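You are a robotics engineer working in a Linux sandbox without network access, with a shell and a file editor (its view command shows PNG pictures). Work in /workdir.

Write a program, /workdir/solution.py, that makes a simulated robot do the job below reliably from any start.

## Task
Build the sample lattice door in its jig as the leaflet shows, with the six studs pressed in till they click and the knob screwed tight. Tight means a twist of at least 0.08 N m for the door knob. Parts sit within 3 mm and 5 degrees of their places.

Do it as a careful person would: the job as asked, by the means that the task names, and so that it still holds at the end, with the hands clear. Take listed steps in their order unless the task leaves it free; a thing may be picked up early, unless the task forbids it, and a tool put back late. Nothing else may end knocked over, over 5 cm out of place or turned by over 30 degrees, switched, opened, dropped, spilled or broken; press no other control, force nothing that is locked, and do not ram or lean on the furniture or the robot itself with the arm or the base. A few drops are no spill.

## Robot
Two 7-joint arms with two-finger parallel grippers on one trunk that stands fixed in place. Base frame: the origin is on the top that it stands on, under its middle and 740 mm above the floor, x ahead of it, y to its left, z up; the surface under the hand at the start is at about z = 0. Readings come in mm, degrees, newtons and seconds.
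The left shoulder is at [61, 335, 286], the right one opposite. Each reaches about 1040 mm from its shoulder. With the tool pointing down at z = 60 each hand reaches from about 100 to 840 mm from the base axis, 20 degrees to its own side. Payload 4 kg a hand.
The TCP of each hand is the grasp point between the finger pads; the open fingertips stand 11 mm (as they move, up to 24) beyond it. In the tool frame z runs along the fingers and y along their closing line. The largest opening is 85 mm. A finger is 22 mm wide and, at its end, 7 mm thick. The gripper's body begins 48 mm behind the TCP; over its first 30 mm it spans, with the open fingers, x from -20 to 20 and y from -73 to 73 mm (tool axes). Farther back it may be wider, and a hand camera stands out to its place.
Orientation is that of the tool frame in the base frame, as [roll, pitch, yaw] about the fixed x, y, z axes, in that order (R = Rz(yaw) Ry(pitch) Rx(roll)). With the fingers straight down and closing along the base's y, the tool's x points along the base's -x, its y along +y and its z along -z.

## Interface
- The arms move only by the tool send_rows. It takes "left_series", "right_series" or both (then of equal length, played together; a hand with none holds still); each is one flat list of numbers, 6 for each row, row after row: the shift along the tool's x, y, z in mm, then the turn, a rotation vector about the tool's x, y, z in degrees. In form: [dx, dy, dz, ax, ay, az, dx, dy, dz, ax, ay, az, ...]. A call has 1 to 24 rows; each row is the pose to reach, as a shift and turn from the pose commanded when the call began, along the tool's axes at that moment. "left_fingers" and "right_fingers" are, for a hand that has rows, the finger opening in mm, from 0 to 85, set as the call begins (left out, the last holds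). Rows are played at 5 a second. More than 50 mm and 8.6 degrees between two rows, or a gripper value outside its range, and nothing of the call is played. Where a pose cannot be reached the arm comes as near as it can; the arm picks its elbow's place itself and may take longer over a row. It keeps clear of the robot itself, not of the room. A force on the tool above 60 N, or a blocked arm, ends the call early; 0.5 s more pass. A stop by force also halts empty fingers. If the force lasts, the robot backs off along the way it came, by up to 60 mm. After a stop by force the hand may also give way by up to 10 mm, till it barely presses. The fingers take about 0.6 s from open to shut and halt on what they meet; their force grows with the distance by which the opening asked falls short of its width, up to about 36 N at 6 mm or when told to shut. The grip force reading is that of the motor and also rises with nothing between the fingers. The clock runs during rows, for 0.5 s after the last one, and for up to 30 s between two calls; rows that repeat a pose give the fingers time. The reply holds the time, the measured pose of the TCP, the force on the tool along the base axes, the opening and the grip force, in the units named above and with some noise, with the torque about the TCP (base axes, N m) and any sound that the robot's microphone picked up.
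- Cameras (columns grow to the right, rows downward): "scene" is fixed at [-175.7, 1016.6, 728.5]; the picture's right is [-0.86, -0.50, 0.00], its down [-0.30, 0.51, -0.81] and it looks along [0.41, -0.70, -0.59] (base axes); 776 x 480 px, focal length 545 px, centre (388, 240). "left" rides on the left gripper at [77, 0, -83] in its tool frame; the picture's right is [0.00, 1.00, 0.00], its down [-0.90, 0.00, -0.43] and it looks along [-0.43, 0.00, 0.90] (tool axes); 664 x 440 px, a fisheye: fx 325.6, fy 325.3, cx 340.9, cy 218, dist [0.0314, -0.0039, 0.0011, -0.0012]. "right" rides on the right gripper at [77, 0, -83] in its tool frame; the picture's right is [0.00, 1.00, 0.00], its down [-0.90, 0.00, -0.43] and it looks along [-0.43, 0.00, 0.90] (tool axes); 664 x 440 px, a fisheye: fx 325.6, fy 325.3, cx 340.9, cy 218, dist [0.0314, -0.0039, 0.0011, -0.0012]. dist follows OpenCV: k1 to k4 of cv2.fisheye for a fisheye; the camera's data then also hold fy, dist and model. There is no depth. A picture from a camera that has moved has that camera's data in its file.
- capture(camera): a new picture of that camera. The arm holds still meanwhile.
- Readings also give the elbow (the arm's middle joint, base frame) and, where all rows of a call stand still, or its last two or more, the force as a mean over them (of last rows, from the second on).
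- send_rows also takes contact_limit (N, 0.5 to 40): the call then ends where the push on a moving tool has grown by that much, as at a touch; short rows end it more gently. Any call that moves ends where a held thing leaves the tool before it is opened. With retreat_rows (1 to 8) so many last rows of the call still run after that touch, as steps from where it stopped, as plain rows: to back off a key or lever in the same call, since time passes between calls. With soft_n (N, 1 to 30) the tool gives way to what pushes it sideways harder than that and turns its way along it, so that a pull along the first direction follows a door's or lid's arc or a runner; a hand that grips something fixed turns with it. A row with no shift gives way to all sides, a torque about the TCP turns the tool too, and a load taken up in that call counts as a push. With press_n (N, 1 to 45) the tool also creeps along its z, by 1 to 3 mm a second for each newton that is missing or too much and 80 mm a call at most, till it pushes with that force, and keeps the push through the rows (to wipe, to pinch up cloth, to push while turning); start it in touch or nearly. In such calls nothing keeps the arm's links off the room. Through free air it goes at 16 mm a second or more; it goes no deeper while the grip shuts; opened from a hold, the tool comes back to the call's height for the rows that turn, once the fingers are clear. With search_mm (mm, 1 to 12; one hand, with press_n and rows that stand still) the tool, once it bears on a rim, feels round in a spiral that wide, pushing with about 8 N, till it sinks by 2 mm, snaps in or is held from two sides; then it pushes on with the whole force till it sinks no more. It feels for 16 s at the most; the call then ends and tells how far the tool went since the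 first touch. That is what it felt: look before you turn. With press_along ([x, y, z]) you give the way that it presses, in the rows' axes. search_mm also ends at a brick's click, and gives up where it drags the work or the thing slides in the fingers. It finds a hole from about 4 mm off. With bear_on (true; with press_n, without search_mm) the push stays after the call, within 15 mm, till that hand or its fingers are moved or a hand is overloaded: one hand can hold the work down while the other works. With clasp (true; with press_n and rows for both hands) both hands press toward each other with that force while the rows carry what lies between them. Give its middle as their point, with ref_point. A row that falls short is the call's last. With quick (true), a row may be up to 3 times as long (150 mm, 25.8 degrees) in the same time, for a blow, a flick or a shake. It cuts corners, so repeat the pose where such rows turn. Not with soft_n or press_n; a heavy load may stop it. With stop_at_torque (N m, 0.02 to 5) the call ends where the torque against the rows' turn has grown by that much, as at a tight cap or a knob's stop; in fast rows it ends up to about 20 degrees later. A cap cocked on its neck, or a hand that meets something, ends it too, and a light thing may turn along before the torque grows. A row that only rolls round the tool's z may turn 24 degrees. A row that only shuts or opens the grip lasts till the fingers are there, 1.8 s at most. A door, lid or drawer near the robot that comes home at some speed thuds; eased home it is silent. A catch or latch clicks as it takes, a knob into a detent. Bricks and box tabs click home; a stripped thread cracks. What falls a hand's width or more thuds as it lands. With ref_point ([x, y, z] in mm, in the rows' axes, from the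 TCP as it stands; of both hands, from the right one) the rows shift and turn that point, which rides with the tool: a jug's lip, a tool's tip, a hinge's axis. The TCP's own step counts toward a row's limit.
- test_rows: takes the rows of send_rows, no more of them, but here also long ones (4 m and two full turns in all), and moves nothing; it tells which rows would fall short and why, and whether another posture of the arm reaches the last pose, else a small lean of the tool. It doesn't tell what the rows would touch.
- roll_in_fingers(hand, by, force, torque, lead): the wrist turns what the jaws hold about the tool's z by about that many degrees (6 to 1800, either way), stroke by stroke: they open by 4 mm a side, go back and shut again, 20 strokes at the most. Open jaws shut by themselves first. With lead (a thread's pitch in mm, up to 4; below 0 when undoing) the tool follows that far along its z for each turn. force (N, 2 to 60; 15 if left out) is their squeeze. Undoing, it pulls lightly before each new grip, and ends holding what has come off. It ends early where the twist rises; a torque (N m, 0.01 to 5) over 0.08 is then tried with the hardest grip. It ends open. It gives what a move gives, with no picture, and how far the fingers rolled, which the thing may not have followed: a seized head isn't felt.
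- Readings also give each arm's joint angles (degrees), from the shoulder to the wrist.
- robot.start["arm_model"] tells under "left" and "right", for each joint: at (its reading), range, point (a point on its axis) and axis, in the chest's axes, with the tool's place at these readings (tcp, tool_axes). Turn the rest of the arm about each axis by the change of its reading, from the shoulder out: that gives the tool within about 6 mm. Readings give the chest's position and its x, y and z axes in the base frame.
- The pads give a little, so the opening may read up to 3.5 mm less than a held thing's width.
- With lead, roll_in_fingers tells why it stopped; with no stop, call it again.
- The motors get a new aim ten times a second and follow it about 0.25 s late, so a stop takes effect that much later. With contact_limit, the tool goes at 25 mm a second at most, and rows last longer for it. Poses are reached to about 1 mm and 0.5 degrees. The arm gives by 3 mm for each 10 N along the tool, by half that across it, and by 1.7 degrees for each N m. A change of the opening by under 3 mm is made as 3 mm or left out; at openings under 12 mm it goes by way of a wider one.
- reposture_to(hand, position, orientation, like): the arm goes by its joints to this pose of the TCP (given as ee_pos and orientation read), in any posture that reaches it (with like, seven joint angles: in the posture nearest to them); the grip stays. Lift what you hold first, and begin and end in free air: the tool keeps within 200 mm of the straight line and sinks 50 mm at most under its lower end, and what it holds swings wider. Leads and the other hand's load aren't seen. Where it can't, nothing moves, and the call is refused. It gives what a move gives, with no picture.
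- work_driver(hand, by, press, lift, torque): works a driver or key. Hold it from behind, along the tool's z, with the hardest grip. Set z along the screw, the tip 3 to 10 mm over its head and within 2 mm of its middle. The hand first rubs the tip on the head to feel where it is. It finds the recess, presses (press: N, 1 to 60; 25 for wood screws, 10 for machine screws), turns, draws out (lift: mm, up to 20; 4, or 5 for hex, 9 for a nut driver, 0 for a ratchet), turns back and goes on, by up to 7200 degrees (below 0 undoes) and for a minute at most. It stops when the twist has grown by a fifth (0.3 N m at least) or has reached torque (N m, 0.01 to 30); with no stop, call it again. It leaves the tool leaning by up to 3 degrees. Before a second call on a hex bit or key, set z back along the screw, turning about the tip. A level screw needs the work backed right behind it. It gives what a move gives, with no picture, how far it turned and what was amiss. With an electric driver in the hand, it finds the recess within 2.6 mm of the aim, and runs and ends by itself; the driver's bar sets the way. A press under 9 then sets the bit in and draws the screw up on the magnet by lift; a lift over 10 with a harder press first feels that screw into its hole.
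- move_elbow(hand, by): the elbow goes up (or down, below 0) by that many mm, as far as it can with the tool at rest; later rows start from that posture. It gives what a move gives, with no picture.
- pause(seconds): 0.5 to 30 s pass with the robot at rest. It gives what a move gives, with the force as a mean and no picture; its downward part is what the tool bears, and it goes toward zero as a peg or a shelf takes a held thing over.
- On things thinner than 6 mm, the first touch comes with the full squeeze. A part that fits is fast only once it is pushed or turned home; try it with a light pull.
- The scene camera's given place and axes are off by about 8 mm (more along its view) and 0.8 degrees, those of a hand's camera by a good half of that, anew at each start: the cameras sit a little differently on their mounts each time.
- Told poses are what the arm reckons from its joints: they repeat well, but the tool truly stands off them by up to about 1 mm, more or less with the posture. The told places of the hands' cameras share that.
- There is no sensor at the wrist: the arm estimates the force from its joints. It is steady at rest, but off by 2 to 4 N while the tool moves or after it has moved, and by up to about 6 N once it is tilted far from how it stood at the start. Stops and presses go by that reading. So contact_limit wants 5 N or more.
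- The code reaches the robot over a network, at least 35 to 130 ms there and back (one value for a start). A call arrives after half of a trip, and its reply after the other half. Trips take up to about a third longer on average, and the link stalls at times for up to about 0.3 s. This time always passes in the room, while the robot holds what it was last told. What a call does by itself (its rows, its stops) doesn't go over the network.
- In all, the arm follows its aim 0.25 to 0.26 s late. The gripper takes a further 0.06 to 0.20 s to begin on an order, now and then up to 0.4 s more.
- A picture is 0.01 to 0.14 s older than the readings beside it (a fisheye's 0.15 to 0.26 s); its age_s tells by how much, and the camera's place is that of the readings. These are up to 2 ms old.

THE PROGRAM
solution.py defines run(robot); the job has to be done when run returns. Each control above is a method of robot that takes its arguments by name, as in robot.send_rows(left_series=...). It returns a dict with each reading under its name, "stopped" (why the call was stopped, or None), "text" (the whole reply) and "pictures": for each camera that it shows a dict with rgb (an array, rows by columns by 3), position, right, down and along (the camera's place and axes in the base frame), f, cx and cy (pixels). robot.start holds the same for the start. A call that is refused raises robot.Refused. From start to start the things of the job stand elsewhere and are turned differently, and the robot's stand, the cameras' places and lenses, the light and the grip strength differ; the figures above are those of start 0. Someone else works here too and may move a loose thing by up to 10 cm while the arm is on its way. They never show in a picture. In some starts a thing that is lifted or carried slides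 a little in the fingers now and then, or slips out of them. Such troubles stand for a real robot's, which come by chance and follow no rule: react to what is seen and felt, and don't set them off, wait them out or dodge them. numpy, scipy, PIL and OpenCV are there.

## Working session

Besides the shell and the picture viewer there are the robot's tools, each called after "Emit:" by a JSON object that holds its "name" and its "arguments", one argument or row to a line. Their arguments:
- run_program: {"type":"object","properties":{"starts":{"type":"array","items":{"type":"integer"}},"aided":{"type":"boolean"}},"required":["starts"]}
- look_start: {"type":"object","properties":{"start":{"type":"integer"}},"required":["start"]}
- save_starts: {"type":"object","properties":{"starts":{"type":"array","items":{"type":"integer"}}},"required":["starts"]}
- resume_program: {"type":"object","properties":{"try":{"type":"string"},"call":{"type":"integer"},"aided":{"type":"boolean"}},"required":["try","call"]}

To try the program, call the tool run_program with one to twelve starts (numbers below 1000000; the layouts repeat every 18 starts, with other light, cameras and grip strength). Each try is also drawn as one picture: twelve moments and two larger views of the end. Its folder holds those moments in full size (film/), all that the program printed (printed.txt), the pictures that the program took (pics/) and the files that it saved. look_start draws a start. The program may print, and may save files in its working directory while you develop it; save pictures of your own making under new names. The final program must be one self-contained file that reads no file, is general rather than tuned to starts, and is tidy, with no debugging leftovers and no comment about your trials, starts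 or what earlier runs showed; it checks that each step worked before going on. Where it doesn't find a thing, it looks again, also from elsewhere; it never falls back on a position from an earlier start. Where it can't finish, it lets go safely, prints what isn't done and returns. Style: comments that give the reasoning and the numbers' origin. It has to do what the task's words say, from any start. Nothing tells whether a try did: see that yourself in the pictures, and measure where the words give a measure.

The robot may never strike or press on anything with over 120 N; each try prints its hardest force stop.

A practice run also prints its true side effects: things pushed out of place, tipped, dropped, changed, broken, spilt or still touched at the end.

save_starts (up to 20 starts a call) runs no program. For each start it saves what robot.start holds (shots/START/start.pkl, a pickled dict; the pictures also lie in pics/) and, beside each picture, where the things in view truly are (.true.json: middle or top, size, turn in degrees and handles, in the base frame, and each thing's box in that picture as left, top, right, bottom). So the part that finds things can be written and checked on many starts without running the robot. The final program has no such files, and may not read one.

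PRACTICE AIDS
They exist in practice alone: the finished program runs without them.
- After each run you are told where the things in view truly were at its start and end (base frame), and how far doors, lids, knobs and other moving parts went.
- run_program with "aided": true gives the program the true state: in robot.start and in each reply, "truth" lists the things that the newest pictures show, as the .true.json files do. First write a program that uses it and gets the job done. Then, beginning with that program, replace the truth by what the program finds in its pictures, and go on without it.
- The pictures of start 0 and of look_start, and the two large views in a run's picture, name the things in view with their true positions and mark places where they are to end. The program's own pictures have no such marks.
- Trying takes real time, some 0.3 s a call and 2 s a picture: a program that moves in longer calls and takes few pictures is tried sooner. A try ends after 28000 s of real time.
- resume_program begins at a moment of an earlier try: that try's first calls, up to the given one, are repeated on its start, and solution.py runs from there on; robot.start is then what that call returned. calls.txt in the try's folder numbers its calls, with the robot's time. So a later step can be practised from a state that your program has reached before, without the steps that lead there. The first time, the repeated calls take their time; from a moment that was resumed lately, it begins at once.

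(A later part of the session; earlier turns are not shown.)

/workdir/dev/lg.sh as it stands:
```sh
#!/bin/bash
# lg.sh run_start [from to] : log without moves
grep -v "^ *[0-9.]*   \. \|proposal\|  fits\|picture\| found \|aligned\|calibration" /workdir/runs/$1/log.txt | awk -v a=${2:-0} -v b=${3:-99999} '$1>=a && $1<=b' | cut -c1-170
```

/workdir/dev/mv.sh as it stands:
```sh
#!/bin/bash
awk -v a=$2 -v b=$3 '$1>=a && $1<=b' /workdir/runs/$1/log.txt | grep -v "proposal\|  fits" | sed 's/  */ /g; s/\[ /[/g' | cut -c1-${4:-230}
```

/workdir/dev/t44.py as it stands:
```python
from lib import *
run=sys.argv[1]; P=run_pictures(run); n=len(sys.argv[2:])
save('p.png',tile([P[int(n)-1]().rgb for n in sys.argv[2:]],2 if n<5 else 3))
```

```bash
cd /workdir/dev && bash mv.sh 020_start23 170 215 190; echo; bash mv.sh 020_start19 200 225 190; echo;  bash mv.sh 020_start19 600 630 190; echo; bash mv.sh 020_start20 555 585 190
```

```text
 177.3 . l [195.5 827. 80.4] d [0.1 0.2 -0.3] 0.4 F [-0.8 -1.1 -0.9] w 50.4 {'left_fi': 50.0} [-44 53 56 91 -48 64 -152] 
 177.3 picture 16 left
 177.3 inspected stud 0 [0.4 -0.7 0.1 0. 0. -0.8] 0.7 16.21
 189.8 . l [195.5 827. 80.6] d [0.1 -0.5 -0.1] 0.3 F [-0.4 -1.3 -1.2] w 50.4 {'left_fi': 50.0} [-44 53 56 91 -48 63 -152] 
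 191.0 . l [195.5 827.2 47.6] d [0.1 -0.3 -0.1] 0.3 F [1.1 -1.3 0.5] w 39.1 {'left_fi': 39.0} [-45 56 54 92 -51 60 -150] 
 192.8 . l [195.5 827.3 25.6] d [0.1 -0.2 -0.1] 0.3 F [1. -1.1 -1. ] w 39.1 {'contact': 7} [-45 58 53 93 -52 58 -149] 
 194.1 . l [193.7 832.3 27.8] d [-1.7 4.8 2.1] 0.6 F [-0.3 8.3 -0.6] w 14.7 {'left_fi': 0.0} [-46 57 53 93 -53 58 -149] 
 195.5 . l [193.9 832.3 27.7] d [-1.5 4.8 2. ] 0.6 F [1.5 0.6 -1.5] w 39.6 {'left_fi': 39.0} [-46 57 53 93 -53 57 -149] 
 195.5 MISHAP the fingers did not close on the stud as they should
 197.9 . l [195.1 828. 98.8] d [-0.3 0.5 0.4] 0.2 F [1. -1.5 0.7] w 39.6 [-43 51 57 90 -47 65 -152] 
 197.9 PLAN stud left detour [192.5 818.9 0. ] [0.2 -8.7 25.7] 53.47
 213.5 . l [195.2 827.3 80.7] d [-0.1 0.1 -0. ] 0.1 F [2.4 0. -0.5] w 50.4 {'left_fi': 50.0} [-44 53 56 91 -48 63 -152] 
 213.5 picture 17 left
 213.5 gone stud [192.5 818.9 0. ]
 213.5 found stud [198.2 824.8 0. ] 152.7 0.74 0
 213.5 PLAN stud left detour [198.2 824.8 0. ] [11.5 -4.4 26.2] 39.17

 202.0 . l [364. 525.9 81.6] d [-0. -0.5 -0.4] 0.3 F [1.3 -1.5 0.7] w 50.4 {'left_fi': 50.0} [-79 51 -66 115 49 55 79] 
 203.0 . l [364. 526.1 81.3] d [-0. -0.3 -0.7] 0.1 F [1.2 -0.3 1.1] w 50.4 {'left_fi': 50.0} [-79 51 -66 115 49 55 79] 
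 204.2 . l [364. 525.8 48.7] d [-0. -0.6 -0.3] 0.2 F [-0.3 0. 1.8] w 39.3 {'left_fi': 39.0} [-77 54 -62 116 54 51 77] 
 206.1 . l [363.9 526. 26.3] d [-0.1 -0.4 -0.7] 0.2 F [-0.8 -2.7 3.1] w 39.3 {'contact': 7} [-75 56 -59 117 57 48 75] 
 207.4 . l [363.9 526.1 27.3] d [-0.1 -0.3 0.3] 0.2 F [0.5 0.6 1.4] w 14.1 {'left_fi': 0.0} [-75 56 -59 117 57 49 75] 
 208.6 . l [363.9 526.1 27.2] d [-0.1 -0.3 0.2] 0.2 F [0.5 0.5 1.4] w 39.3 {'left_fi': 39.0} [-75 56 -59 117 57 49 75] 
 208.6 MISHAP the fingers did not close on the stud as they should
 211.1 . l [363.7 526.2 101.6] d [-0.3 -0.2 0.3] 0.1 F [0.6 -0.1 1.1] w 39.3 [-80 49 -69 114 47 58 81] 
 211.1 PLAN stud left detour [365.7 517.5 0. ] [1.8 8.9 27. ] 63.71
 221.8 . l [364. 526.4 82. ] d [-0. -0. 0.] 0.1 F [-0.8 -0.8 0.9] w 50.4 {'left_fi': 50.0} [-79 51 -66 114 49 55 80] 
 221.8 picture 19 left
 221.8 gone stud [365.7 517.5 0. ]
 221.8 found stud [364.2 527.9 0. ] 88.2 0.72 0
 221.8 PLAN hinge stile left seat [479.7 517.6 -0. ] [0. 0. 32.4] 0.0

 601.9 . l [205.8 550.9 83.7] d [0.6 0.4 0.2] 0.3 F [0.8 -2.1 1.1] w 50.4 {'left_fi': 50.0} [-32 24 5 135 32 32 37] 
 603.1 . l [197.5 561.7 84. ] d [0.3 0.7 0.5] 0.1 F [1.3 -1.5 1.5] w 50.4 {'left_fi': 50.0} [-37 23 4 136 34 30 45] 
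 603.1 picture 58 left
 603.1 inspected stud 0 [-0.5 -2.1 -0. 0. 0. 2.5] 0.71 21.66
 605.2 . l [196.6 559.6 84. ] d [0.7 -0.4 0.5] 0.1 F [1. -0.1 1.5] w 50.4 {'left_fi': 50.0} [-37 23 4 136 32 31 44] 
 606.5 . l [196.6 559.8 51.1] d [0.7 -0.2 0.6] 0.2 F [0.4 -0.3 1.1] w 25.5 {'left_fi': 25.6} [-34 30 7 137 37 23 38] 
 607.5 . l [196.3 559.5 51. ] d [0.4 -0.5 0.5] 0.2 F [0. -0.3 1.3] w 25.5 [-34 30 7 137 37 23 38] 
 609.2 . l [196.4 559.9 28.8] d [0.5 -0.1 0.3] 0.3 F [-0.4 -0.2 0.8] w 25.5 {'contact': 7} [-32 34 11 138 40 18 35] 
 610.5 . l [196.5 559.9 28.9] d [0.6 -0.1 0.4] 0.3 F [-0.4 -0.2 0.8] w 0.0 {'left_fi': 0.0} [-32 34 11 138 40 18 35] 
 611.6 . l [196.5 559.9 28.8] d [0.6 -0.1 0.3] 0.3 F [-0.4 -0.2 0.8] w 26.1 {'left_fi': 25.6} [-32 34 11 138 40 18 35] 
 611.6 MISHAP the fingers did not close on the stud as they should
 614.0 . l [196.3 559.5 104. ] d [0.4 -0.5 0.5] 0.2 F [1.4 -0.9 0.6] w 26.1 [-38 20 2 134 30 35 47] 
 614.0 PLAN stud left seat [184.9 567.2 0. ] [14.5 0. 28.4] 30.0
 615.5 . l [197.2 559.3 84.2] d [0.1 0. 0.8] 0.5 F [1. -0.2 1.6] w 50.1 {'left_fi': 50.0} [-24 30 6 132 38 39 29] 
 615.5 picture 59 left
 615.5 gone stud [184.9 567.2 0. ]
 615.5 found stud [217.4 642.2 0. ] -66.0 0.72 0
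 615.5 PLAN stud left seat [217.4 642.2 0. ] [14.5 0. 28.4] 30.0
 619.3 . l [223.8 629.1 83.9] d [0.5 0.2 0.5] 0.4 F [-1.3 -0.1 0.3] w 50.1 {'left_fi': 50.0} [-26 28 12 137 72 25 34] 
 619.3 picture 60 left
 619.3 inspected stud 0 [0.4 -0.3 0. 0. 0. -0.1] 0.73 19.98
 621.6 . l [223.2 628.6 83.8] d [0. 0.2 0.4] 0.5 F [-1.2 -1.5 0.6] w 50.1 {'left_fi': 50.0} [-26 28 12 138 72 25 33] 
 622.8 . l [223.3 628.7 50.6] d [0.1 0.3 0.1] 0.5 F [-1. -1.4 1. ] w 26.1 {'left_fi': 25.6} [-23 35 16 139 88 20 15] 
 624.6 . l [223.1 628.5 28.7] d [-0.1 0.1 0.2] 0.5 F [-1. 0.1 2. ] w 26.1 {'contact': 7} [-24 40 14 139 100 20 1] 
 625.6 . l [222.9 628.4 28.6] d [-0.3 -0. 0.1] 0.5 F [-1.1 0. 2.2] w 13.5 {'left_fi': 0.0} [-24 40 14 139 100 20 1] 
 627.1 . l [223.4 628.1 84.1] d [0.2 -0.3 0.7] 0.5 F [-0.5 -0.8 0.5] w 13.5 [-24 28 14 138 71 24 34] 

 558.4 . l [511.6 520.7 82.4] d [-0.3 -0.7 -1.1] 0.3 F [-1.4 0.2 -2. ] w 50.4 {'left_fi': 50.0} [-48 58 -23 70 -5 77 3] 
 561.0 . l [540.9 592.4 83.7] d [-0.5 -0.2 0.2] 0.3 F [-1.9 1.1 -1.3] w 50.4 {'left_fi': 50.0} [-38 52 -3 70 -13 69 -48] 
 561.0 picture 50 left
 561.0 inspected stud 0 [-0.7 -0.4 0. 0. -0. -0.2] 0.73 21.69
 563.4 . l [541.3 591.5 83.5] d [-0.5 -0.4 0. ] 0.2 F [-1.7 1.4 -1.3] w 50.4 {'left_fi': 50.0} [-38 52 -3 70 -13 69 -48] 
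 564.6 . l [541.3 591.7 50.4] d [-0.5 -0.2 -0.1] 0.2 F [-1.4 0.6 -1.9] w 25.6 {'left_fi': 25.6} [-38 55 -3 71 -13 66 -47] 
 566.3 . l [541.2 591.4 28.4] d [-0.6 -0.5 -0.1] 0.2 F [-0.1 2.6 -0.7] w 25.6 {'contact': 7} [-38 57 -3 71 -13 63 -46] 
 567.5 . l [541.6 592.1 28.1] d [-0.2 0.2 -0.4] 0.2 F [-0.7 2.3 -1. ] w 0.0 {'left_fi': 0.0} [-38 57 -3 71 -13 63 -46] 
 568.6 . l [541.6 592.2 28.1] d [-0.2 0.3 -0.4] 0.2 F [-0.7 2.4 -1. ] w 25.9 {'left_fi': 25.6} [-38 57 -3 71 -13 63 -46] 
 568.6 MISHAP the fingers did not close on the stud as they should
 571.0 . l [541.6 591.6 104. ] d [-0.2 -0.3 -0.1] 0.2 F [-0.8 -0.1 -2.4] w 25.9 [-38 51 -4 69 -12 72 -49] 
 571.0 PLAN stud left seat [541.9 578.8 0. ] [14.5 0. 28.4] 30.0
 572.8 . l [541.1 592.8 83. ] d [-0.7 -0.5 -0.4] 0.5 F [-1.7 2.5 -2.5] w 50.0 {'left_fi': 50.0} [-44 59 -7 60 -17 81 -45] 
 572.8 picture 51 left
 572.8 gone stud [541.9 578.8 0. ]
 572.8 found stud [524.1 526.8 0. ] 69.0 0.72 0
 572.8 PLAN stud left seat [524.1 526.8 0. ] [14.5 0. 28.4] 30.0
 576.0 . l [529.1 539.9 83.1] d [-0.2 -0.4 -0.3] 0.1 F [-1.9 0.5 -1.3] w 50.0 {'left_fi': 50.0} [-38 59 -9 60 -10 85 -34] 
 576.0 picture 52 left
 576.0 inspected stud 0 [0.1 0. 0. 0. 0. -0.6] 0.72 19.72
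 578.4 . l [529.3 539.8 83.1] d [-0.1 -0.5 -0.3] 0.2 F [-2.2 0. -2.1] w 50.0 {'left_fi': 50.0} [-38 59 -9 60 -10 86 -34] 
 579.6 . l [528.9 539.5 49.9] d [-0.5 -0.8 -0.6] 0.2 F [-2.1 0.4 -0.9] w 25.9 {'left_fi': 25.6} [-38 62 -9 61 -10 82 -33] 
 580.5 . l [529. 539.6 50.2] d [-0.4 -0.7 -0.3] 0.2 F [-1.9 0.3 -0.9] w 25.9 [-38 62 -9 61 -10 82 -33] 
 581.5 . l [529.7 540.1 50. ] d [0.3 -0.2 -0.5] 0.2 F [-1.7 0.5 -1. ] w 25.9 [-38 62 -9 61 -10 82 -33] 
 583.2 . l [529.2 540.6 28. ] d [-0.2 0.3 -0.5] 0.2 F [-1.7 0.6 -1.8] w 25.9 {'contact': 7} [-38 64 -8 61 -10 80 -32] 
 584.2 . l [529.2 540.6 28. ] d [-0.2 0.3 -0.5] 0.3 F [-1.6 1.1 -1.7] w 14.0 {'left_fi': 0.0} [-38 64 -8 61 -10 80 -32] 
```

```bash
cd /workdir/dev && bash lg.sh 020_start20 1200 1720 | cut -c1-130; grep -E "found|picture" ../runs/020_start20/log.txt | awk '$1>1200' | tr '\n' ';' | sed 's/  */ /g'; echo; bash lg.sh 020_start34 1380 1520| cut -c1-130; echo;  bash lg.sh 020_start26 1110 1260| cut -c1-130
```

```text
1202.5 touched -0.5 0
1203.7 PLAN knob right seat [ 343.  -269.9    0. ] [-0.   4.3 41.1] 5.0
1208.4 inspected knob 0 [ 0.5 -2.   0.1  0.   0.   0. ] 0.75 inf
1219.3 MISHAP the right arm was stopped: stopped in row 5 (right hand): the held thing left the tool; the commanded pose is now th
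1219.3 DROPPED knob [ 341.  -270.4   27.5]
1226.6 PLAN knob right seat [ 345.6 -254.4   -0. ] [16.3  0.  30.8] 30.0
1242.6 inspected knob 90 [-2.  -1.1  0.   0.   0.   0.9] 0.62 6.35
1256.0 in hand [-0.23, 0.24, 0.1, -0.05, -0.04, 0.02] 0.69 -0.0
1258.2 in hand [-0.23, 0.24, 0.11, -0.05, -0.04, 0.02] 0.71 0.01
1262.0 lowered 9.2
1267.3 rubbed 9.0
1268.7 in hand [-0.23, 0.25, 0.04, -0.05, -0.02, 0.02] 0.69 0.0
1270.9 in hand [-0.23, 0.27, 0.06, -0.06, -0.04, 0.02] 0.72 -0.01
1273.2 in hand [-0.21, 0.29, 0.08, -0.06, -0.04, 0.02] 0.71 0.0
1276.9 lowered 9.09
1282.3 rubbed 8.89
1283.7 in hand [-0.23, 0.29, 0.03, -0.06, -0.03, 0.02] 0.69 0.01
1285.9 in hand [-0.12, 0.3, 0.14, -0.06, -0.05, 0.02] 0.7 0.0
1287.9 in hand [-0.13, 0.31, 0.13, -0.07, -0.05, 0.02] 0.7 0.0
1291.6 lowered 9.48
1297.0 rubbed 3.58
1300.7 misfit knob [-0.01, 0.46, -0.09, -0.2, -0.04, -0.0] 0.58 0.09
1305.9 MISHAP the knob does not sit in its place
1318.5 PLAN knob left seat [170.  260.5   0.2] [16.3  0.  30.8] 30.0
1337.3 inspected knob 90 [-1.   1.1 -0.1 -0.   0.   1.1] 0.63 6.52
1352.5 in hand [-2.84, -0.12, 0.96, 0.02, -0.67, -0.02] 0.71 -0.0
1355.0 in hand [-2.8, -0.09, 0.94, 0.02, -0.66, -0.01] 0.71 0.0
1358.7 lowered 9.83
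1364.0 rubbed 2.03
1367.7 misfit knob [3.31, 1.27, 0.65, -0.73, 1.07, -0.0] 4.32 0.19
1373.2 MISHAP the knob does not sit in its place
1403.8 PLAN knob left seat [246.8 215.4  33.7] [-4.2 -7.3 41.9] 10.0
1407.4 inspected knob 0 [-1.1 -0.5  0.1  0.9  0.7 -0.1] 0.71 26.6
1422.6 in hand [-0.15, 0.36, 0.84, -0.08, 0.02, -0.0] 0.69 3.21
1425.0 in hand [-0.16, 0.34, 0.83, -0.08, 0.02, -0.0] 0.65 2.86
1429.1 lowered 13.26
1434.4 rubbed 8.26
1435.8 in hand [-0.2, 0.25, 0.11, -0.0, 0.0, -0.0] 0.63 4.73
1438.6 in hand [3.11, 5.92, -3.77, -0.01, 0.04, -0.0] 0.69 5.98
1441.2 in hand [3.1, 5.91, -3.81, 0.01, 0.04, -0.0] 0.69 6.15
1445.3 lowered 8.7
1450.6 rubbed 8.7
1452.0 in hand [-0.19, 0.24, 0.14, -0.0, -0.0, -0.0] 0.64 4.71
1454.7 in hand [3.13, 5.89, -3.79, 0.02, 0.04, -0.0] 0.7 6.07
1456.8 in hand [3.07, 5.93, -3.76, 0.0, 0.03, -0.0] 0.68 5.49
1460.4 lowered 8.54
1465.8 rubbed 8.64
1467.1 in hand [-0.2, 0.26, 0.22, -0.0, 0.0, -0.0] 0.64 4.23
1469.6 in hand [3.07, 5.89, -3.74, 0.03, 0.03, -0.0] 0.69 5.49
1472.0 in hand [2.08, 3.96, -2.18, -0.09, 0.03, -0.0] 0.7 5.66
1475.7 lowered 10.37
1481.1 rubbed 4.27
1484.8 misfit knob [1.06, 0.91, 0.46, 0.85, -0.44, -0.01] 1.57 0.66
1696.1 touched -1.3 0
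1701.1 misfit short bar [0.34, -0.18, -0.14, -0.14, 0.15, -0.22] 0.64 0.73
1701.1 misfit short bar [0.24, -0.09, -0.65, 0.08, 0.07, -0.05] 0.8 0.73
1701.1 misfit short bar [0.15, 0.28, 0.31, -0.15, 0.68, 0.17] 1.13 0.7
1701.1 misfit long bar [-0.74, 0.31, -0.19, -0.12, -0.3, -0.02] 1.12 0.71
1701.1 misfit long bar [0.98, 0.3, 0.22, 0.73, 0.2, 0.14] 1.18 0.68
1701.1 misfit panel [-0.56, 0.49, -0.14, -0.51, 0.22, -0.01] 0.95 0.74
1701.1 misfit panel [-0.41, -0.15, -1.26, -0.69, 0.41, 0.05] 1.9 0.76
1701.1 misfit muntin [-0.79, 0.06, -0.97, 0.44, -0.28, 0.57] 1.56 0.57
1208.4 picture 108 right;1224.7 picture 109 right;1226.6 picture 110 right;1226.6 found knob [ 345.6 -254.4 -0. ] 71.9 0.5 90;1242.6 picture 111 right;1256.0 picture 112 right;1258.2 picture 113 right;1268.7 picture 114 right;1270.9 picture 115 right;1273.2 picture 116 right;1283.7 picture 117 right;1285.9 picture 118 right;1287.9 picture 119 right;1300.7 picture 120 right;1303.9 picture 121 right;1305.9 picture 122 right;1305.9 found knob [170. 260.5 0.2] -32.2 0.53 90;1337.3 picture 123 left;1352.5 picture 124 left;1355.0 picture 125 left;1367.7 picture 126 left;1371.1 picture 127 left;1373.2 picture 128 left;1373.2 found knob [246.8 215.4 33.7] 49.3 0.62 0;1407.4 picture 129 left;1422.6 picture 130 left;1425.0 picture 131 left;1435.8 picture 132 left;1438.6 picture 133 left;1441.2 picture 134 left;1452.0 picture 135 left;1454.7 picture 136 left;1456.8 picture 137 left;1467.1 picture 138 left;1469.6 picture 139 left;1472.0 picture 140 left;1484.8 picture 141 left;1699.0 picture 142 right;1701.1 picture 143 right;
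1386.5 touched -1.15 0
1387.9 PLAN short bar right seat [ 181.1 -212.8   -0. ] [ 8.5  0.  29.7] 10.0
1390.6 inspected short bar 0 [ 1.3 -0.2 -0.  -0.   0.  -0.4] 0.7 inf
1398.0 gripped 0.61 [-0.  -0.3 -0.  -0.1  0.1 -0. ]
1402.3 in hand [0.04, -0.17, 0.05, -0.01, 0.0, -0.11] 0.67 -0.19
1404.8 in hand [0.09, -0.18, 0.09, -0.02, -0.04, -0.1] 0.65 0.87
1409.2 lowered 5.92
1414.7 rubbed 3.02
1416.2 in hand [-1.49, -0.24, -2.25, -0.01, -3.15, -0.03] 0.66 9.12
1418.6 in hand [-1.4, -0.3, -2.09, -0.02, -3.16, -0.06] 0.61 -0.07
1422.8 lowered 7.42
1428.2 rubbed 4.22
1429.6 in hand [-1.15, -0.24, -1.96, -0.05, -3.3, -0.25] 0.63 -0.8
1431.3 in hand [-0.99, -0.3, -1.8, -0.06, -3.37, -0.31] 0.61 -0.19
1433.5 in hand [-0.86, -0.33, -1.68, -0.07, -3.42, -0.29] 0.59 -0.05
1437.6 lowered 4.45
1443.0 rubbed 4.35
1444.6 in hand [-1.83, -0.23, -1.62, -0.12, -3.48, -0.42] 0.62 0.7
1446.5 in hand [-1.75, -0.35, -1.48, -0.13, -3.49, -0.31] 0.58 3.07
1448.3 in hand [-1.65, -0.36, -1.35, -0.16, -3.56, -0.31] 0.61 2.32
1452.2 lowered 7.49
1457.6 rubbed 4.59
1459.0 MISHAP the short bar does not go into its place
1499.0 misfit short bar [0.3, -0.43, -1.36, 0.17, 0.2, -0.03] 1.71 0.71
1499.0 misfit short bar [0.31, 0.05, -1.23, -0.21, 0.32, 0.03] 1.65 0.71
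1499.0 misfit long bar [0.42, 0.07, 0.58, -0.05, 0.21, -0.25] 1.14 0.7
1499.0 misfit long bar [0.17, 0.18, 0.62, -0.77, 0.37, -0.35] 1.59 0.7
1499.0 misfit panel [-0.19, -0.09, 0.36, 0.08, -0.21, -0.2] 0.64 0.77
1499.0 misfit panel [0.47, 0.33, -0.42, 1.2, -0.14, 0.33] 1.21 0.74
1499.0 misfit muntin [-0.07, 0.94, -2.09, -0.15, -0.61, 0.06] 2.78 0.61
1499.0 PLAN short bar right seat [464.4 -99.5   0. ] [ 0.   0.  27.4] 0.0
1504.1 inspected short bar 0 [-1.1 -1.  -0.   0.   0.  -0. ] 0.67 8.04
1513.2 gripped 0.64 [ 1.1 -0.7 -0.1  0.   0.3 -0.3]

1112.0 touched -0.88 0
1113.2 PLAN long bar right seat [ 210.5 -276.1    0.4] [-7.8  0.  29.5] 23.0
1117.3 inspected long bar 0 [ 0.5  0.3 -0.4  0.1 -0.  -0.2] 0.65 inf
1128.0 gripped 0.53 [-4.2 -0.2  0.6  0.   0.1 -0.6]
1133.3 in hand [-0.36, -0.27, -0.13, -0.05, 0.24, -0.06] 0.6 -0.57
1135.3 in hand [-0.56, -0.21, -0.29, 0.01, 0.2, -0.06] 0.57 0.41
1139.3 lowered 3.52
1144.8 rubbed 3.42
1146.2 in hand [-0.23, -0.19, 0.52, -0.02, -0.15, -0.57] 0.54 3.39
1148.2 in hand [0.06, -0.14, 0.69, -0.04, -0.26, -0.59] 0.51 3.18
1150.4 in hand [0.2, -0.13, 0.78, -0.04, -0.33, -0.57] 0.52 1.79
1154.2 lowered 4.87
1159.6 rubbed 4.67
1161.2 in hand [-0.33, -0.22, 0.89, -0.05, -0.66, -1.06] 0.52 3.16
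1163.3 in hand [-0.1, -0.2, 0.97, -0.06, -0.79, -1.04] 0.52 0.81
1167.1 lowered 4.42
1172.5 rubbed 4.42
1173.9 in hand [0.58, -0.39, 0.22, -0.38, -2.48, -1.54] 0.6 4.63
1175.7 in hand [0.5, -0.51, 0.11, -0.42, -2.41, -1.44] 0.57 -0.35
1177.6 in hand [0.48, -0.45, 0.13, -0.42, -2.44, -1.42] 0.58 0.75
1181.3 lowered 3.44
1186.8 rubbed 3.24
1188.2 MISHAP the long bar does not go into its place
1211.4 misfit long bar [-0.12, -0.23, 0.57, -0.03, -0.09, 0.23] 0.75 0.65
1211.4 misfit panel [0.32, -0.01, -0.08, 0.14, -0.12, -0.18] 0.43 0.73
1211.4 misfit panel [-0.11, -0.13, -0.03, -0.93, -0.0, 0.26] 0.57 0.72
1211.4 misfit muntin [0.09, -0.73, -1.59, 0.14, 1.58, -0.48] 3.16 0.62
1211.4 PLAN long bar right seat [ 465.7 -139.4    0. ] [ 0.   0.  27.4] 0.0
1217.2 inspected long bar 0 [-2.9  0.2 -0.   0.   0.  -0.6] 0.6 14.49
1224.0 gripped 0.58 [-1.1 -0.5 -0.4  0.1  0.3 -0.1]
1227.9 in hand [-0.05, 0.06, -0.03, -0.0, 0.1, 0.2] 0.71 0.04
1230.1 in hand [-0.05, 0.17, -0.04, 0.03, 0.1, 0.13] 0.71 0.01
1232.0 in hand [-0.09, 0.14, 0.14, -0.02, 0.38, 0.08] 0.71 -0.24
1236.4 lowered -0.96
1245.8 touched -1.18 0
1252.9 touched -1.08 0
1254.3 PLAN short bar right seat [ 429.1 -361.6   -0. ] [ 0.   0.  27.4] 0.0
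1257.2 inspected short bar 0 [ 0.   0.1  0.  -0.  -0.  -0.5] 0.6 inf
```

```bash
cd /workdir/dev && for s in 18 21 23 27 34 19 35 26 29 30; do awk '/PLAN knob/{f=1} f' ../runs/020_start$s/log.txt | grep -E "in hand|lowered|rubbed|misfit knob|touched" | awk '{$1=""; print}' | tr '\n' ';' | cut -c1-420; echo; done; python3 t44.py 020_start20 111 113 119 120 125 126; bash mv.sh 020_start20 1256 1301 150
```

```text
 in hand [-0.02, 0.26, 0.03, -0.09, -0.04, 0.0] 0.66 0.88; in hand [-0.03, 0.27, 0.08, -0.09, -0.02, 0.0] 0.63 1.35; in hand [-0.03, 0.22, 0.02, -0.08, -0.03, 0.0] 0.62 1.53; lowered 3.51; misfit knob [-0.26, 1.0, 0.82, -0.17, -0.04, 0.0] 1.42 0.67; touched -1.93 0; touched -1.13 0; touched -1.23 0;

 in hand [-0.28, -0.27, 1.44, 0.58, -0.03, 0.0] 0.78 0.0; in hand [-0.28, -0.24, 1.46, 0.59, -0.03, 0.0] 0.74 0.0; lowered 6.97; misfit knob [0.0, 1.84, 1.46, 0.6, 0.22, 0.01] 2.45 0.76; touched -2.04 0;

 in hand [-0.06, -0.24, 1.86, 0.13, -0.08, 0.0] 0.74 0.02; in hand [-0.11, -0.25, 1.81, 0.13, -0.09, 0.0] 0.71 0.01; lowered 5.27; misfit knob [-0.91, 1.6, 1.6, 0.27, 0.56, 0.0] 2.56 0.67; touched -2.04 0;

 in hand [0.14, -0.45, 2.43, 0.21, -0.0, 0.0] 0.72 -0.0; in hand [0.14, -0.5, 2.36, 0.22, -0.0, 0.0] 0.68 -0.0; lowered 6.87; misfit knob [-0.05, 1.26, 1.69, -0.64, 0.03, 0.0] 2.42 0.65; touched -1.55 0;

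 in hand [0.28, 0.38, 0.7, -0.11, 0.37, -0.0] 0.55 0.0; in hand [0.25, 0.45, 0.6, -0.14, 0.34, 0.0] 0.48 2.87; lowered 10.24; rubbed 4.64; misfit knob [-0.24, 0.68, 0.59, -0.26, -0.52, 0.0] 1.22 0.58; touched -1.85 0; touched -1.05 0; touched -1.15 0; touched -1.05 0; touched -1.15 0; touched -1.15 0; touched -1.15 0;

 in hand [-0.18, 0.01, 0.79, 0.35, -0.06, -0.0] 0.77 0.01; in hand [-0.19, 0.03, 0.82, 0.33, -0.06, -0.0] 0.77 0.01; lowered 6.16; misfit knob [0.9, 1.42, 0.84, 0.91, -0.35, -0.02] 2.01 0.77; touched -1.26 0;

 in hand [-0.11, -0.09, 0.36, 0.02, -0.03, -0.0] 0.6 0.0; in hand [-0.06, -0.12, 0.24, 0.03, -0.02, -0.0] 0.6 0.0; lowered 8.36; rubbed 4.56; misfit knob [-0.68, 0.24, 2.44, -0.13, -0.46, 0.01] 2.74 0.62; touched -1.64 0;

 in hand [-0.12, -0.44, 2.22, 0.08, -0.13, 0.0] 0.77 0.01; in hand [-0.13, -0.44, 2.22, 0.08, -0.13, 0.0] 0.73 -0.01; lowered 6.59; misfit knob [0.07, 1.62, 1.01, 0.53, 0.05, 0.01] 1.98 0.75; touched -1.58 0;

 in hand [0.19, -0.14, 0.64, 0.09, 0.08, -0.0] 0.65 0.84; in hand [0.21, -0.15, 0.63, 0.09, 0.08, 0.0] 0.64 0.83; lowered 4.37; misfit knob [-0.63, 1.34, 0.99, 0.38, 0.53, 0.0] 1.89 0.68; touched -1.78 0;

 in hand [0.39, -0.09, -0.65, 0.07, 0.01, -0.0] 0.69 -0.0; in hand [0.39, -0.1, -0.65, 0.08, 0.02, -0.0] 0.69 0.03; lowered 9.67; rubbed 3.77; misfit knob [0.27, 0.19, -0.73, 1.01, -0.68, -0.02] 1.14 0.68; touched -2.14 0;

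1256.0 . r [260.6 209.3 86.2] d [0.1 0.2 0.4] 0.3 F [3.4 -2.5 -1.8] w 24.8 [4 85 -73 103 45 18 49] 
1256.0 picture 112 right
1256.0 aligned [0.73, -0.07, 1.37, 0.0, -0.26, -0.09]
1256.0 in hand [-0.23, 0.24, 0.1, -0.05, -0.04, 0.02] 0.69 -0.0
1258.2 . r [259.6 208.5 79.5] d [-0.9 -0. 0. ] 0.1 F [3.3 -1.9 -1.4] w 24.8 [4 85 -72 104 46 17 50] 
1258.2 picture 113 right
1258.2 aligned [0.13, -0.12, 1.2, -0.08, -0.21, -0.06]
1258.2 in hand [-0.23, 0.24, 0.11, -0.05, -0.04, 0.02] 0.71 0.01
1260.2 . r [260.5 209.2 79.4] d [-0.8 0.3 -0.1] 0.3 F [3. -2. -1.7] w 24.8 [4 85 -72 103 46 17 50] 
1262.0 . r [260.2 209.4 73. ] d [-1.1 0.5 11.5] 0.3 F [3.1 -2.1 0. ] w 24.8 {'contact': 6} [4 86 -72 103 46 17 50] ["stopped in row 6 (right hand): th
1262.0 lowered 9.2
1267.3 . r [260.6 208.7 72.8] d [0.4 -0.7 -0.2] 0.4 F [2.2 -2.6 6.3] w 24.8 {'press_n': 6.0} [4 86 -72 103 46 16 51] 
1267.3 rubbed 9.0
1268.7 . r [261. 208.6 85.9] d [0.4 -0.1 -3.9] 0.5 F [3. -1.1 -2.4] w 24.8 [4 85 -73 104 45 17 50] 
1268.7 picture 114 right
1268.7 aligned [0.2, -0.24, 0.88, -0.07, -0.26, -0.01]
1268.7 in hand [-0.23, 0.25, 0.04, -0.05, -0.02, 0.02] 0.69 0.0
1270.9 . r [261. 209.6 77.3] d [0.3 0.6 -3.9] 0.7 F [2.1 -1.5 -1.3] w 24.8 [4 86 -72 103 45 18 50] 
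1270.9 picture 115 right
1270.9 aligned [0.66, -0.17, 0.6, -0.08, -0.28, -0.16]
1270.9 in hand [-0.23, 0.27, 0.06, -0.06, -0.04, 0.02] 0.72 -0.01
1273.2 . r [260.8 209.3 77. ] d [0.7 0.6 -4.1] 0.8 F [2.3 -1.8 -1.3] w 24.8 [4 86 -72 103 45 18 50] 
1273.2 picture 116 right
1273.2 aligned [0.52, -0.12, 1.12, -0.07, -0.26, -0.08]
1273.2 in hand [-0.21, 0.29, 0.08, -0.06, -0.04, 0.02] 0.71 0.0
1275.4 . r [260.5 208.7 78. ] d [0.3 0.2 -3.4] 0.8 F [2.7 -1.5 -1.4] w 24.8 [4 85 -72 103 45 18 50] 
1276.9 . r [260.2 208.6 72.8] d [0. 0.1 9.4] 0.8 F [2.7 -1.8 0.1] w 24.8 {'contact': 6} [4 86 -72 103 45 17 50] ["stopped in row 5 (right hand): the f
1276.9 lowered 9.09
1282.3 . r [259.6 208.7 72.6] d [-0.6 0.1 -0.2] 0.7 F [2.1 -4.2 5.7] w 24.8 {'press_n': 6.0} [4 86 -72 104 46 16 50] 
1282.3 rubbed 8.89
1283.7 . r [260.2 209. 85.6] d [0.6 0.3 -4. ] 0.4 F [3.2 -0.9 -2.9] w 24.8 [4 84 -72 104 45 16 49] 
1283.7 picture 117 right
1283.7 aligned [-0.13, -0.39, 1.04, -0.14, -0.15, -0.01]
1283.7 in hand [-0.23, 0.29, 0.03, -0.06, -0.03, 0.02] 0.69 0.01
1285.9 . r [261.7 209. 76.7] d [0.8 0.2 -4.6] 0.7 F [2.7 -1.2 -1.6] w 24.8 [4 85 -72 103 45 17 50] 
1285.9 picture 118 right
1285.9 aligned [0.36, -0.1, 1.04, -0.12, -0.26, -0.07]
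1285.9 in hand [-0.12, 0.3, 0.14, -0.06, -0.05, 0.02] 0.7 0.0
1287.9 . r [261.7 209. 77.1] d [1.5 0. -4.3] 0.6 F [2.9 -1.3 -2.2] w 24.8 [4 85 -72 103 45 17 50] 
1287.9 picture 119 right
1287.9 aligned [0.6, -0.18, 0.77, -0.07, -0.23, -0.21]
1287.9 in hand [-0.13, 0.31, 0.13, -0.07, -0.05, 0.02] 0.7 0.0
1290.2 . r [260.4 208.4 77.3] d [0.7 -0.5 -3.8] 0.7 F [3. -1.5 -2. ] w 24.8 [4 85 -72 103 45 17 50] 
1291.6 . r [260.6 208.8 72.8] d [0.9 -0.1 9.7] 0.7 F [3.2 -1.7 0.6] w 24.8 {'contact': 6} [4 86 -71 103 45 16 50] ["stopped in row 5 (right hand): the
1291.6 lowered 9.48
1297.0 . r [258. 210. 66.9] d [-2.6 1.2 -5.9] 0.6 F [-0.8 -0.5 3. ] w 24.8 {'press_n': 6.0} [4 87 -72 103 45 17 51] 
1297.0 rubbed 3.58
1298.4 . r [257.6 210.1 66.4] d [-0.4 0.1 -0.5] 0.1 F [2.4 -1.9 0.2] w 34.6 {'right_f': 34.0} [4 87 -72 103 45 17 51] 
1299.7 . r [260.5 208.9 81.8] d [2.5 -1.1 -1.1] 0.6 F [2.1 -0.7 -1.6] w 34.6 [4 84 -72 103 44 17 50] 
1300.7 . r [260.3 208.6 86.8] d [2.3 -1.4 -1.1] 0.6 F [2.9 -1.4 -1.5] w 50.4 {'right_f': 50.0} [4 84 -72 104 44 17 49] 
1300.7 picture 120 right
1300.7 aligned [-0.32, -0.7, 1.0, -0.14, -0.17, 0.02]
1300.7 misfit knob [-0.01, 0.46, -0.09, -0.2, -0.04, -0.0] 0.58 0.09
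```

View /workdir/pics/p.png

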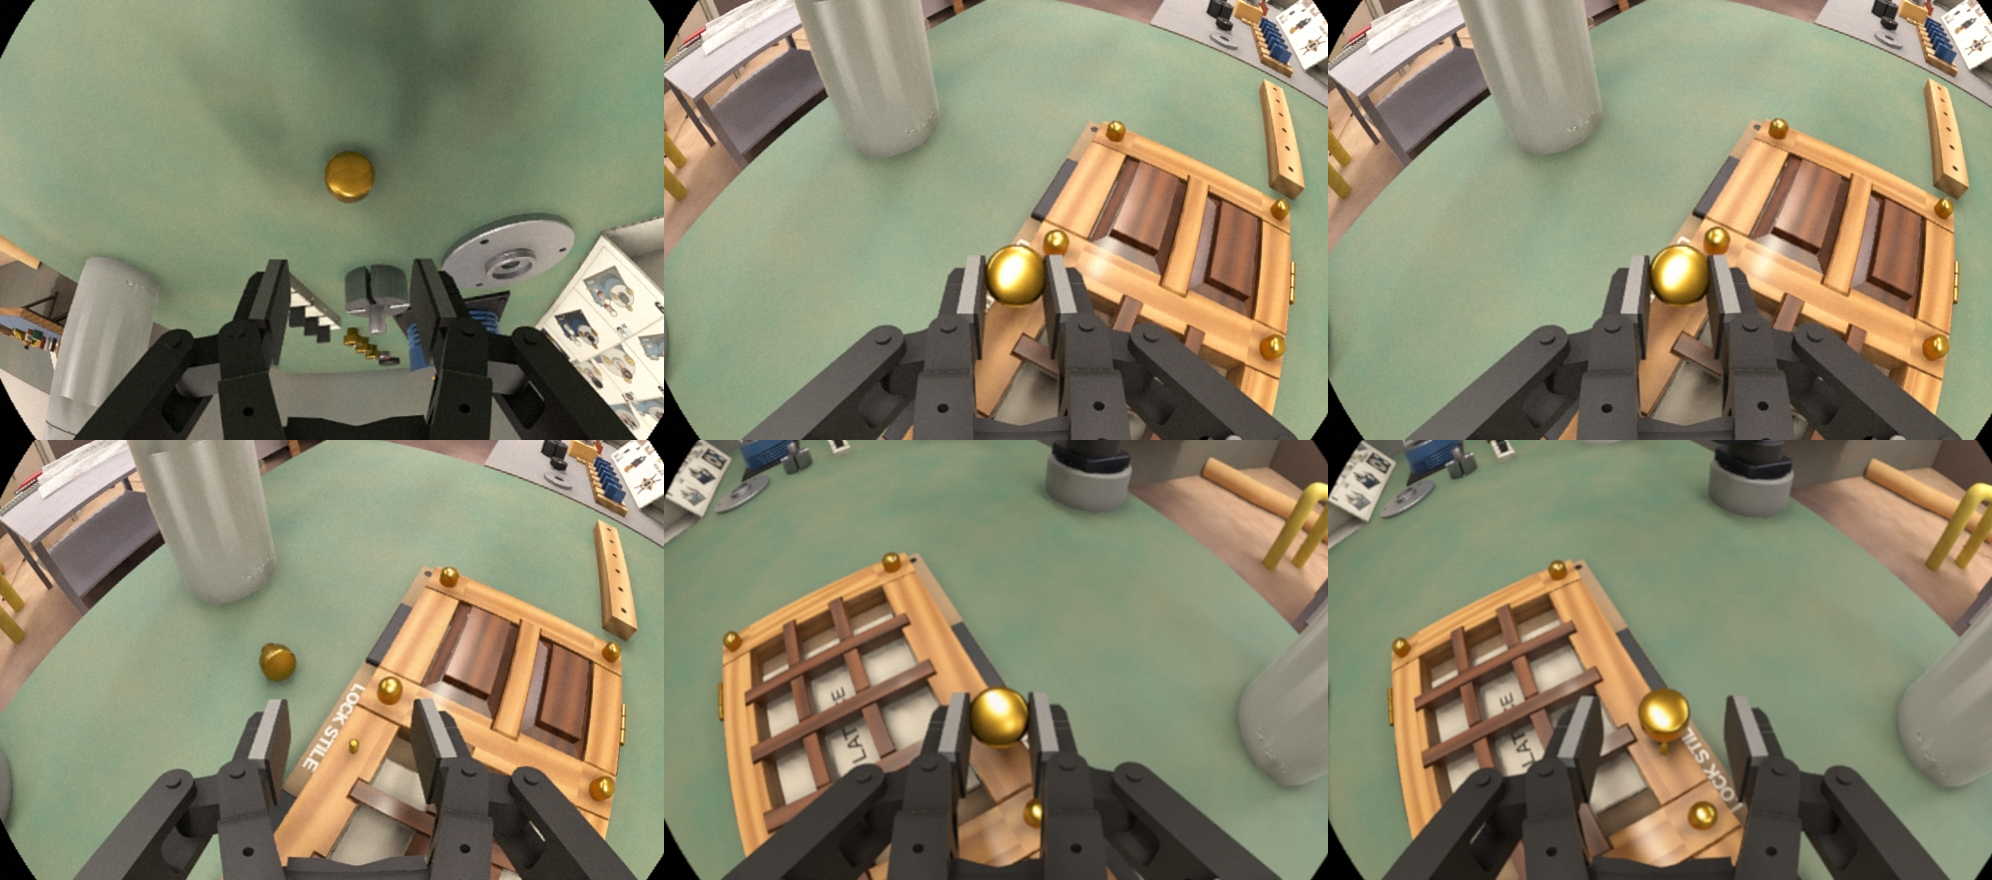

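```bash
cd /workdir && cat src/c_sight.py
```

```text
# ---------------------------------------------------------------------------
# Pictures, and fitting shapes to the edges in them
# ---------------------------------------------------------------------------

CAMERA_IN_TOOL = at(77, 0, -83) @ ry(-25.5) @ rz(90)  # as the task gives it


class Frame:
    """A pose that a fit may correct."""

    def __init__(self, pose, spread=(0,) * 6):
        self.expect(pose, spread)

    def expect(self, pose, spread):
        """spread: how far the truth may lie from this pose, along and about the frame's own axes."""
        self.pose, self.expected, self.spread = pose, pose, np.array(spread, float)


class Thing(Frame):
    def __init__(self, kind, pose, spread=(0,) * 6, roll=0):
        super().__init__(pose, spread)
        self.kind, self.roll = kind, roll
        self.handled = False  # once it has been in the fingers its kind is known, but it may lie any way up

    def moved(self, pose):
        return Thing(self.kind, pose, self.spread, self.roll)

    @property
    def shape(self):
        return shape_of(self.kind, self.roll)

    @property
    def place(self):
        return self.pose[:3, 3]

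    @property
    def corners(self):
        return apply(self.pose, grid_of(*zip(*bounds(self.shape))))

    @property
    def overturned(self):
        return bool(self.roll) and isinstance(self.shape, Blocks)

    @property
    def rolls(self):
        return rolls_of(self.kind) if self.handled else (0,)

    def hides(self, points, eye, margin):
        back = inverse(self.pose)
        return self.shape.hides(apply(back, points), apply(back, eye), margin)


def camera_pose(data):
    pose = at(*data["position"])
    u, _, vt = np.linalg.svd(np.array([data["right"], data["down"], data["along"]], float).T)
    pose[:3, :3] = u @ vt
    return pose


class Picture:
    """A hand camera's picture.  mount: the Frame that corrects the camera's told place on the hand."""

    def __init__(self, data, mount, opening):
        self.rgb = np.asarray(data["rgb"], np.uint8)
        self.focal = np.array([data["f"], data["fy"]], float)
        self.centre = np.array([data["cx"], data["cy"]], float)
        self.distortion = list(data["dist"])
        self.told = camera_pose(data)
        self.mount = mount
        # The arm stands off its told pose by up to 1 mm, differently in each posture.
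        self.slack = Frame(at(), (0.5, 0.5, 0.5, 0.1, 0.1, 0.1))
        self.usable = self.without_fingers(opening)

    @property
    def pose(self):
        return self.told @ self.slack.pose @ self.mount.pose

    @property
    def eye(self):
        return self.pose[:3, 3]

    def project(self, points, pose=None):
        x, y, z = np.moveaxis(apply(inverse(self.pose if pose is None else pose), points), -1, 0)
        radius = np.hypot(x, y) + 1e-9
        angle = np.minimum(np.arctan2(radius, z), 1.5)
        scale = angle * np.polyval(self.distortion[3::-1] + [1], angle * angle) / radius
        return self.centre + self.focal * np.stack([x * scale, y * scale], -1)

    def without_fingers(self, opening):
        """A mask that leaves out the picture's rim, the lens's dark corners and the hand's own fingers."""
        rows, columns = np.indices(self.rgb.shape[:2])
        mask = (np.hypot(columns - self.centre[0], rows - self.centre[1]) < 335).astype(np.uint8)
        mask[:2] = mask[-2:] = mask[:, :2] = mask[:, -2:] = 0
        for box in finger_boxes(opening):
            corners = grid_of(*(np.linspace(low, high, 4) for low, high in box.reshape(3, 2)))
            pixels = self.project(corners, CAMERA_IN_TOOL @ self.mount.pose)
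            cv2.fillConvexPoly(mask, cv2.convexHull(np.round(pixels).astype(np.int32)), 0)
        return cv2.erode(mask, np.ones((7, 7), np.uint8))

    def sample(self, image, pixels, interpolation=cv2.INTER_LINEAR):
        """The image's values at a two-dimensional array of pixels."""
        pixels = np.clip(pixels, -9, 3000).astype(np.float32)
        return cv2.remap(image, pixels[..., 0], pixels[..., 1], interpolation)

    def slopes(self):
        """Per pixel the colour gradient's tensor (xx, xy, yy) and the gradient of yellowness."""
        image = cv2.GaussianBlur(self.rgb.astype(np.float32), (0, 0), 0.7)
        image = np.dstack([image, 200 * yellowness(image)])
        dx, dy = (cv2.Sobel(image, cv2.CV_32F, *order) / 8 for order in ((1, 0), (0, 1)))
        products = [(a[..., :3] * b[..., :3]).sum(2) for a, b in ((dx, dx), (dx, dy), (dy, dy))]
        return np.dstack(products) * self.usable[..., None], np.dstack([dx[..., 3], dy[..., 3]]) * self.usable[..., None]

    def colours(self):
        """Per pixel how surely it is not the green bench (0 to 1), and how much redder and yellower it is."""
        image = cv2.GaussianBlur(self.rgb.astype(np.float32), (0, 0), 0.8)
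        logs = np.log(image + 6)
        tint = logs[..., :2] - logs[..., 1:]
        lit = (self.usable > 0) & (image[..., 1] > 35)
        # The colour cast differs by camera and across a picture; the greenest pixels are the bench's.
        tint -= np.median(tint[lit & (tint[..., 0] <= np.percentile(tint[lit, 0], 12))], 0)
        for _ in range(2):
            bench = (lit & (length(tint) < 0.1)).astype(np.float32)[..., None]
            sums = cv2.blur(cv2.blur(np.dstack([tint * bench, bench]), (91, 91)), (91, 91))
            tint -= sums[..., :2] / (sums[..., 2:] + 0.02)
        # The bench's own mottling reaches 0.07; where red is clipped, the tint tells nothing.
        covered = np.clip((np.hypot(tint[..., 0], 0.7 * tint[..., 1]) - 0.07) / 0.08, 0, 1)
        return np.dstack([np.maximum(covered, image[..., 0] > 245), tint]).astype(np.float32)

    def shows(self, pixels):
        inside = ((pixels >= 0) & (pixels <= np.array(self.usable.shape[::-1]) - 1)).all(-1)
        index = np.round(pixels * inside[..., None]).astype(int)
        return inside & (self.usable[index[..., 1], index[..., 0]] > 0)


def yellowness(colours):
    """0 for grey and about so for the bench, 0.4 for the light wood, 0.8 for brass."""
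    return 1 - 3 * (colours[..., 2] + 4) / (colours.sum(-1) + 12)


def may_hide(other, thing, eye):
    """A quick test by the two things' bounds as seen from above the eye's foot."""
    a, b = ((c[:, :2] - eye[:2]) / np.maximum(eye[2] - c[:, 2:], 1) for c in (other.corners, thing.corners))
    return bool((a.min(0) < b.max(0)).all() and (b.min(0) < a.max(0)).all())


class Edges:
    """The edges that a thing should show in a picture, and the contrast found across each of them."""

    PITCH = 0.5  # pixels between the samples across an edge

    def __init__(self, picture, thing, others):
        self.picture, self.thing = picture, thing
        eye = picture.eye
        local, tangents = thing.shape.outline(apply(inverse(thing.pose), eye))
        points = apply(thing.pose, local)
        pixels = picture.project(points)
        along = picture.project(points + tangents @ thing.pose[:3, :3].T) - pixels
        # Under half a pixel to the millimetre an edge is too far off, or seen too much end on.
        keep = picture.shows(pixels) & (length(along) > 0.5)
        for other in others:
            if other is not thing and keep.any() and may_hide(other, thing, eye):
                keep[keep] = ~other.hides(points[keep], eye, -0.6)
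        self.local, self.points, self.pixels = local[keep], points[keep], pixels[keep]
        self.lengthwise = (np.abs(tangents[keep, 0]) > 0.9) & isinstance(thing.shape, Blocks)
        self.along = unit(along[keep])
        self.across = self.along[:, ::-1] * (1, -1)
        self.count = len(self.local)
        if self.count:
            # How far each sample moves across its edge for a millimetre along each base axis.
            self.gradient = np.stack([((picture.project(self.points + axis) - self.pixels) * self.across).sum(1)
                                      for axis in np.eye(3)], 1)

    def support(self, pixels, chosen=slice(None)):
        """0 to 1 for each sample: how clearly the picture has an edge of that direction at those pixels."""
        x, y = self.across[chosen].T
        if isinstance(self.thing.shape, Turned):
            dx, dy = np.moveaxis(self.picture.sample(self.picture.slopes[1], pixels), -1, 0)
            across, along = np.maximum(dx * x + dy * y, 0), np.abs(dx * y - dy * x)
        else:
            xx, xy, yy = np.moveaxis(self.picture.sample(self.picture.slopes[0], pixels), -1, 0)
            square = np.maximum(xx * x * x + 2 * xy * x * y + yy * y * y, 0)
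            across, along = np.sqrt(square), np.sqrt(np.maximum(xx + yy - square, 0))
        clear = np.maximum(across - along, 0)
        return clear / (clear + 8)

    def contrast(self, offsets):
        picture = self.picture
        wider = offsets[0] - 0.75 + self.PITCH * np.arange(len(offsets) + 3)
        line = self.pixels[:, None] + self.across[:, None] * wider[:, None]
        image = picture.rgb.astype(np.float32)
        colours = sum(picture.sample(image, line + k * self.along[:, None], cv2.INTER_CUBIC)
                      for k in (-1.5, 0, 1.5)) / 3
        if isinstance(self.thing.shape, Turned):
            # Highlights make strong edges inside a brass thing; its lack of blue marks the true outline.
            change = np.maximum(colours[:, :-3, 2] - colours[:, 3:, 2], 0) * 1.5
        else:
            change = length(colours[:, 3:] - colours[:, :-3])
        shown = picture.shows(line)
        return change / 1.5 * shown[:, 3:] * shown[:, :-3]

    def jacobian(self, pose):
        """Pixels across the edge for each mm and degree by which the thing moves in this frame."""
        turning = np.cross(self.points - pose[:3, 3], self.gradient) * math.pi / 180
        return np.hstack([self.gradient @ pose[:3, :3], turning @ pose[:3, :3]])

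    def found(self, reach):
        """For each sample the offset of the edge that the picture shows, and how much to trust it."""
        offsets = np.arange(-reach, reach + 0.1, self.PITCH)
        c = self.contrast(offsets)
        peaks = (c[:, 1:-1] >= c[:, 2:]) & (c[:, 1:-1] > c[:, :-2])
        merit = peaks * c[:, 1:-1] * np.exp(-(offsets[1:-1] / reach) ** 2)
        best, rows = merit.argmax(1) + 1, np.arange(self.count)
        before, peak, after = c[rows, best - 1], c[rows, best], c[rows, best + 1]
        offset = offsets[best] + self.PITCH / 2 * (before - after) / np.minimum(before - 2 * peak + after, -1e-6)
        # Two parallel edges within the blur of each other can't be told apart.
        apart = self.pixels[:, None] - self.pixels
        gap = np.abs((apart * self.across[:, None]).sum(2))
        crowded = ((gap > 0.8) & (gap < 3) & (np.abs((apart * self.along[:, None]).sum(2)) < 4)
                   & (np.abs(self.along @ self.along.T) > 0.9)).any(1)
        trust = np.clip((peak - 4) / 10, 0, 1) * (merit.max(1) > 0) * np.where(crowded, 0.1, 1)
        return np.clip(offset, -reach, reach), trust


def edges_of(pictures, things, others):
    sets = (Edges(picture, thing, others) for picture in pictures for thing in things)
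    return [edges for edges in sets if edges.count >= 4]


def search(pictures, thing, others, ranges):
    """Try a grid of poses within the ranges (along and about the thing's axes) and take the best."""
    sets = edges_of(pictures, [thing], others)
    if not sets:
        return
    # Grid steps of about two pixels, which is the width of an edge; coarser if that is too many.
    speed = np.max([np.percentile(np.abs(edges.jacobian(thing.pose)), 90, axis=0) for edges in sets], 0)
    counts = np.abs(ranges) * speed / 2
    while np.prod(2 * np.ceil(counts) + 1) > 6000:
        counts *= 0.9
    steps = grid_of(*(np.linspace(-r, r, 2 * n + 1) if n else [0] for r, n in zip(ranges, np.ceil(counts).astype(int))))
    turns = Rotation.from_rotvec(steps[:, 3:], degrees=True).as_matrix()
    score = np.zeros(len(steps))
    for edges in sets:
        chosen = slice(None, None, 1 + edges.count // 160)
        moved = np.einsum("hij,nj->hni", turns, edges.local[chosen]) + steps[:, None, :3]
        pixels = edges.picture.project(moved, inverse(thing.pose) @ edges.picture.pose)
        score += edges.support(pixels, chosen).sum(1) * chosen.step
    far = length(steps / np.maximum(ranges, 1e-6))
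    thing.pose = stepped(thing.pose, steps[np.argmax(score * (1 - 0.03 * far))])


def agreement(pictures, thing, others):
    """How well the pictures bear the thing out where it is believed to be: (0 to 1, weight of evidence)."""
    sets = edges_of(pictures, [thing], others)
    if sum(edges.count for edges in sets) < 15:
        return 0.0, 0.0
    values = np.concatenate([
        edges.support(edges.pixels + edges.across * np.array([-0.7, 0, 0.7])[:, None, None]).max(0) for edges in sets])
    # Wood grain passes for an edge along a part, so the edges across it count for more.
    lengthwise = np.concatenate([edges.lengthwise for edges in sets])
    crosswise = values[~lengthwise]
    quality = math.sqrt(values.mean() * crosswise.mean()) if len(crosswise) > 5 else 0.8 * values.mean()
    return quality, (crosswise - 0.4).sum() + 0.4 * (values[lengthwise] - 0.5).sum()


def refine(pictures, things, free, others=(), reaches=(4, 3, 2, 2)):
    """Robust least squares: move the free frames (things, mounts, slacks) till the things' edges fit."""
    column = {frame: 6 * i + np.arange(6) for i, frame in enumerate(free)}
    stiffness = 1 / np.maximum(np.concatenate([frame.spread for frame in free]), 1e-4) ** 2
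    for reach in reaches:
        blocks = []
        for edges in edges_of(pictures, things, others):
            camera = -edges.jacobian(edges.picture.pose)
            slopes = {edges.thing: edges.jacobian(edges.thing.pose),
                      edges.picture.mount: camera, edges.picture.slack: camera}
            frames = [frame for frame in slopes if frame in column]
            if frames:
                blocks.append((np.concatenate([column[frame] for frame in frames]),
                               np.hstack([slopes[frame] for frame in frames]), *edges.found(reach)))
        strain = np.concatenate([step_between(frame.pose, frame.expected) for frame in free])
        step = np.zeros(len(stiffness))
        for _ in range(6):
            normal, pull = np.diag(stiffness), stiffness * strain
            for index, jacobian, offset, trust in blocks:
                # Neighbouring samples share their errors, so each counts as if good to 1.5 pixels only.
                weight = trust / (1 + ((offset - jacobian @ step[index]) / (reach / 4)) ** 2) / 1.5 ** 2
                normal[np.ix_(index, index)] += (jacobian.T * weight) @ jacobian
                pull[index] += jacobian.T @ (weight * offset)
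            step = np.linalg.solve(normal, pull)
        for frame in free:
            frame.pose = stepped(frame.pose, step[column[frame]])
```

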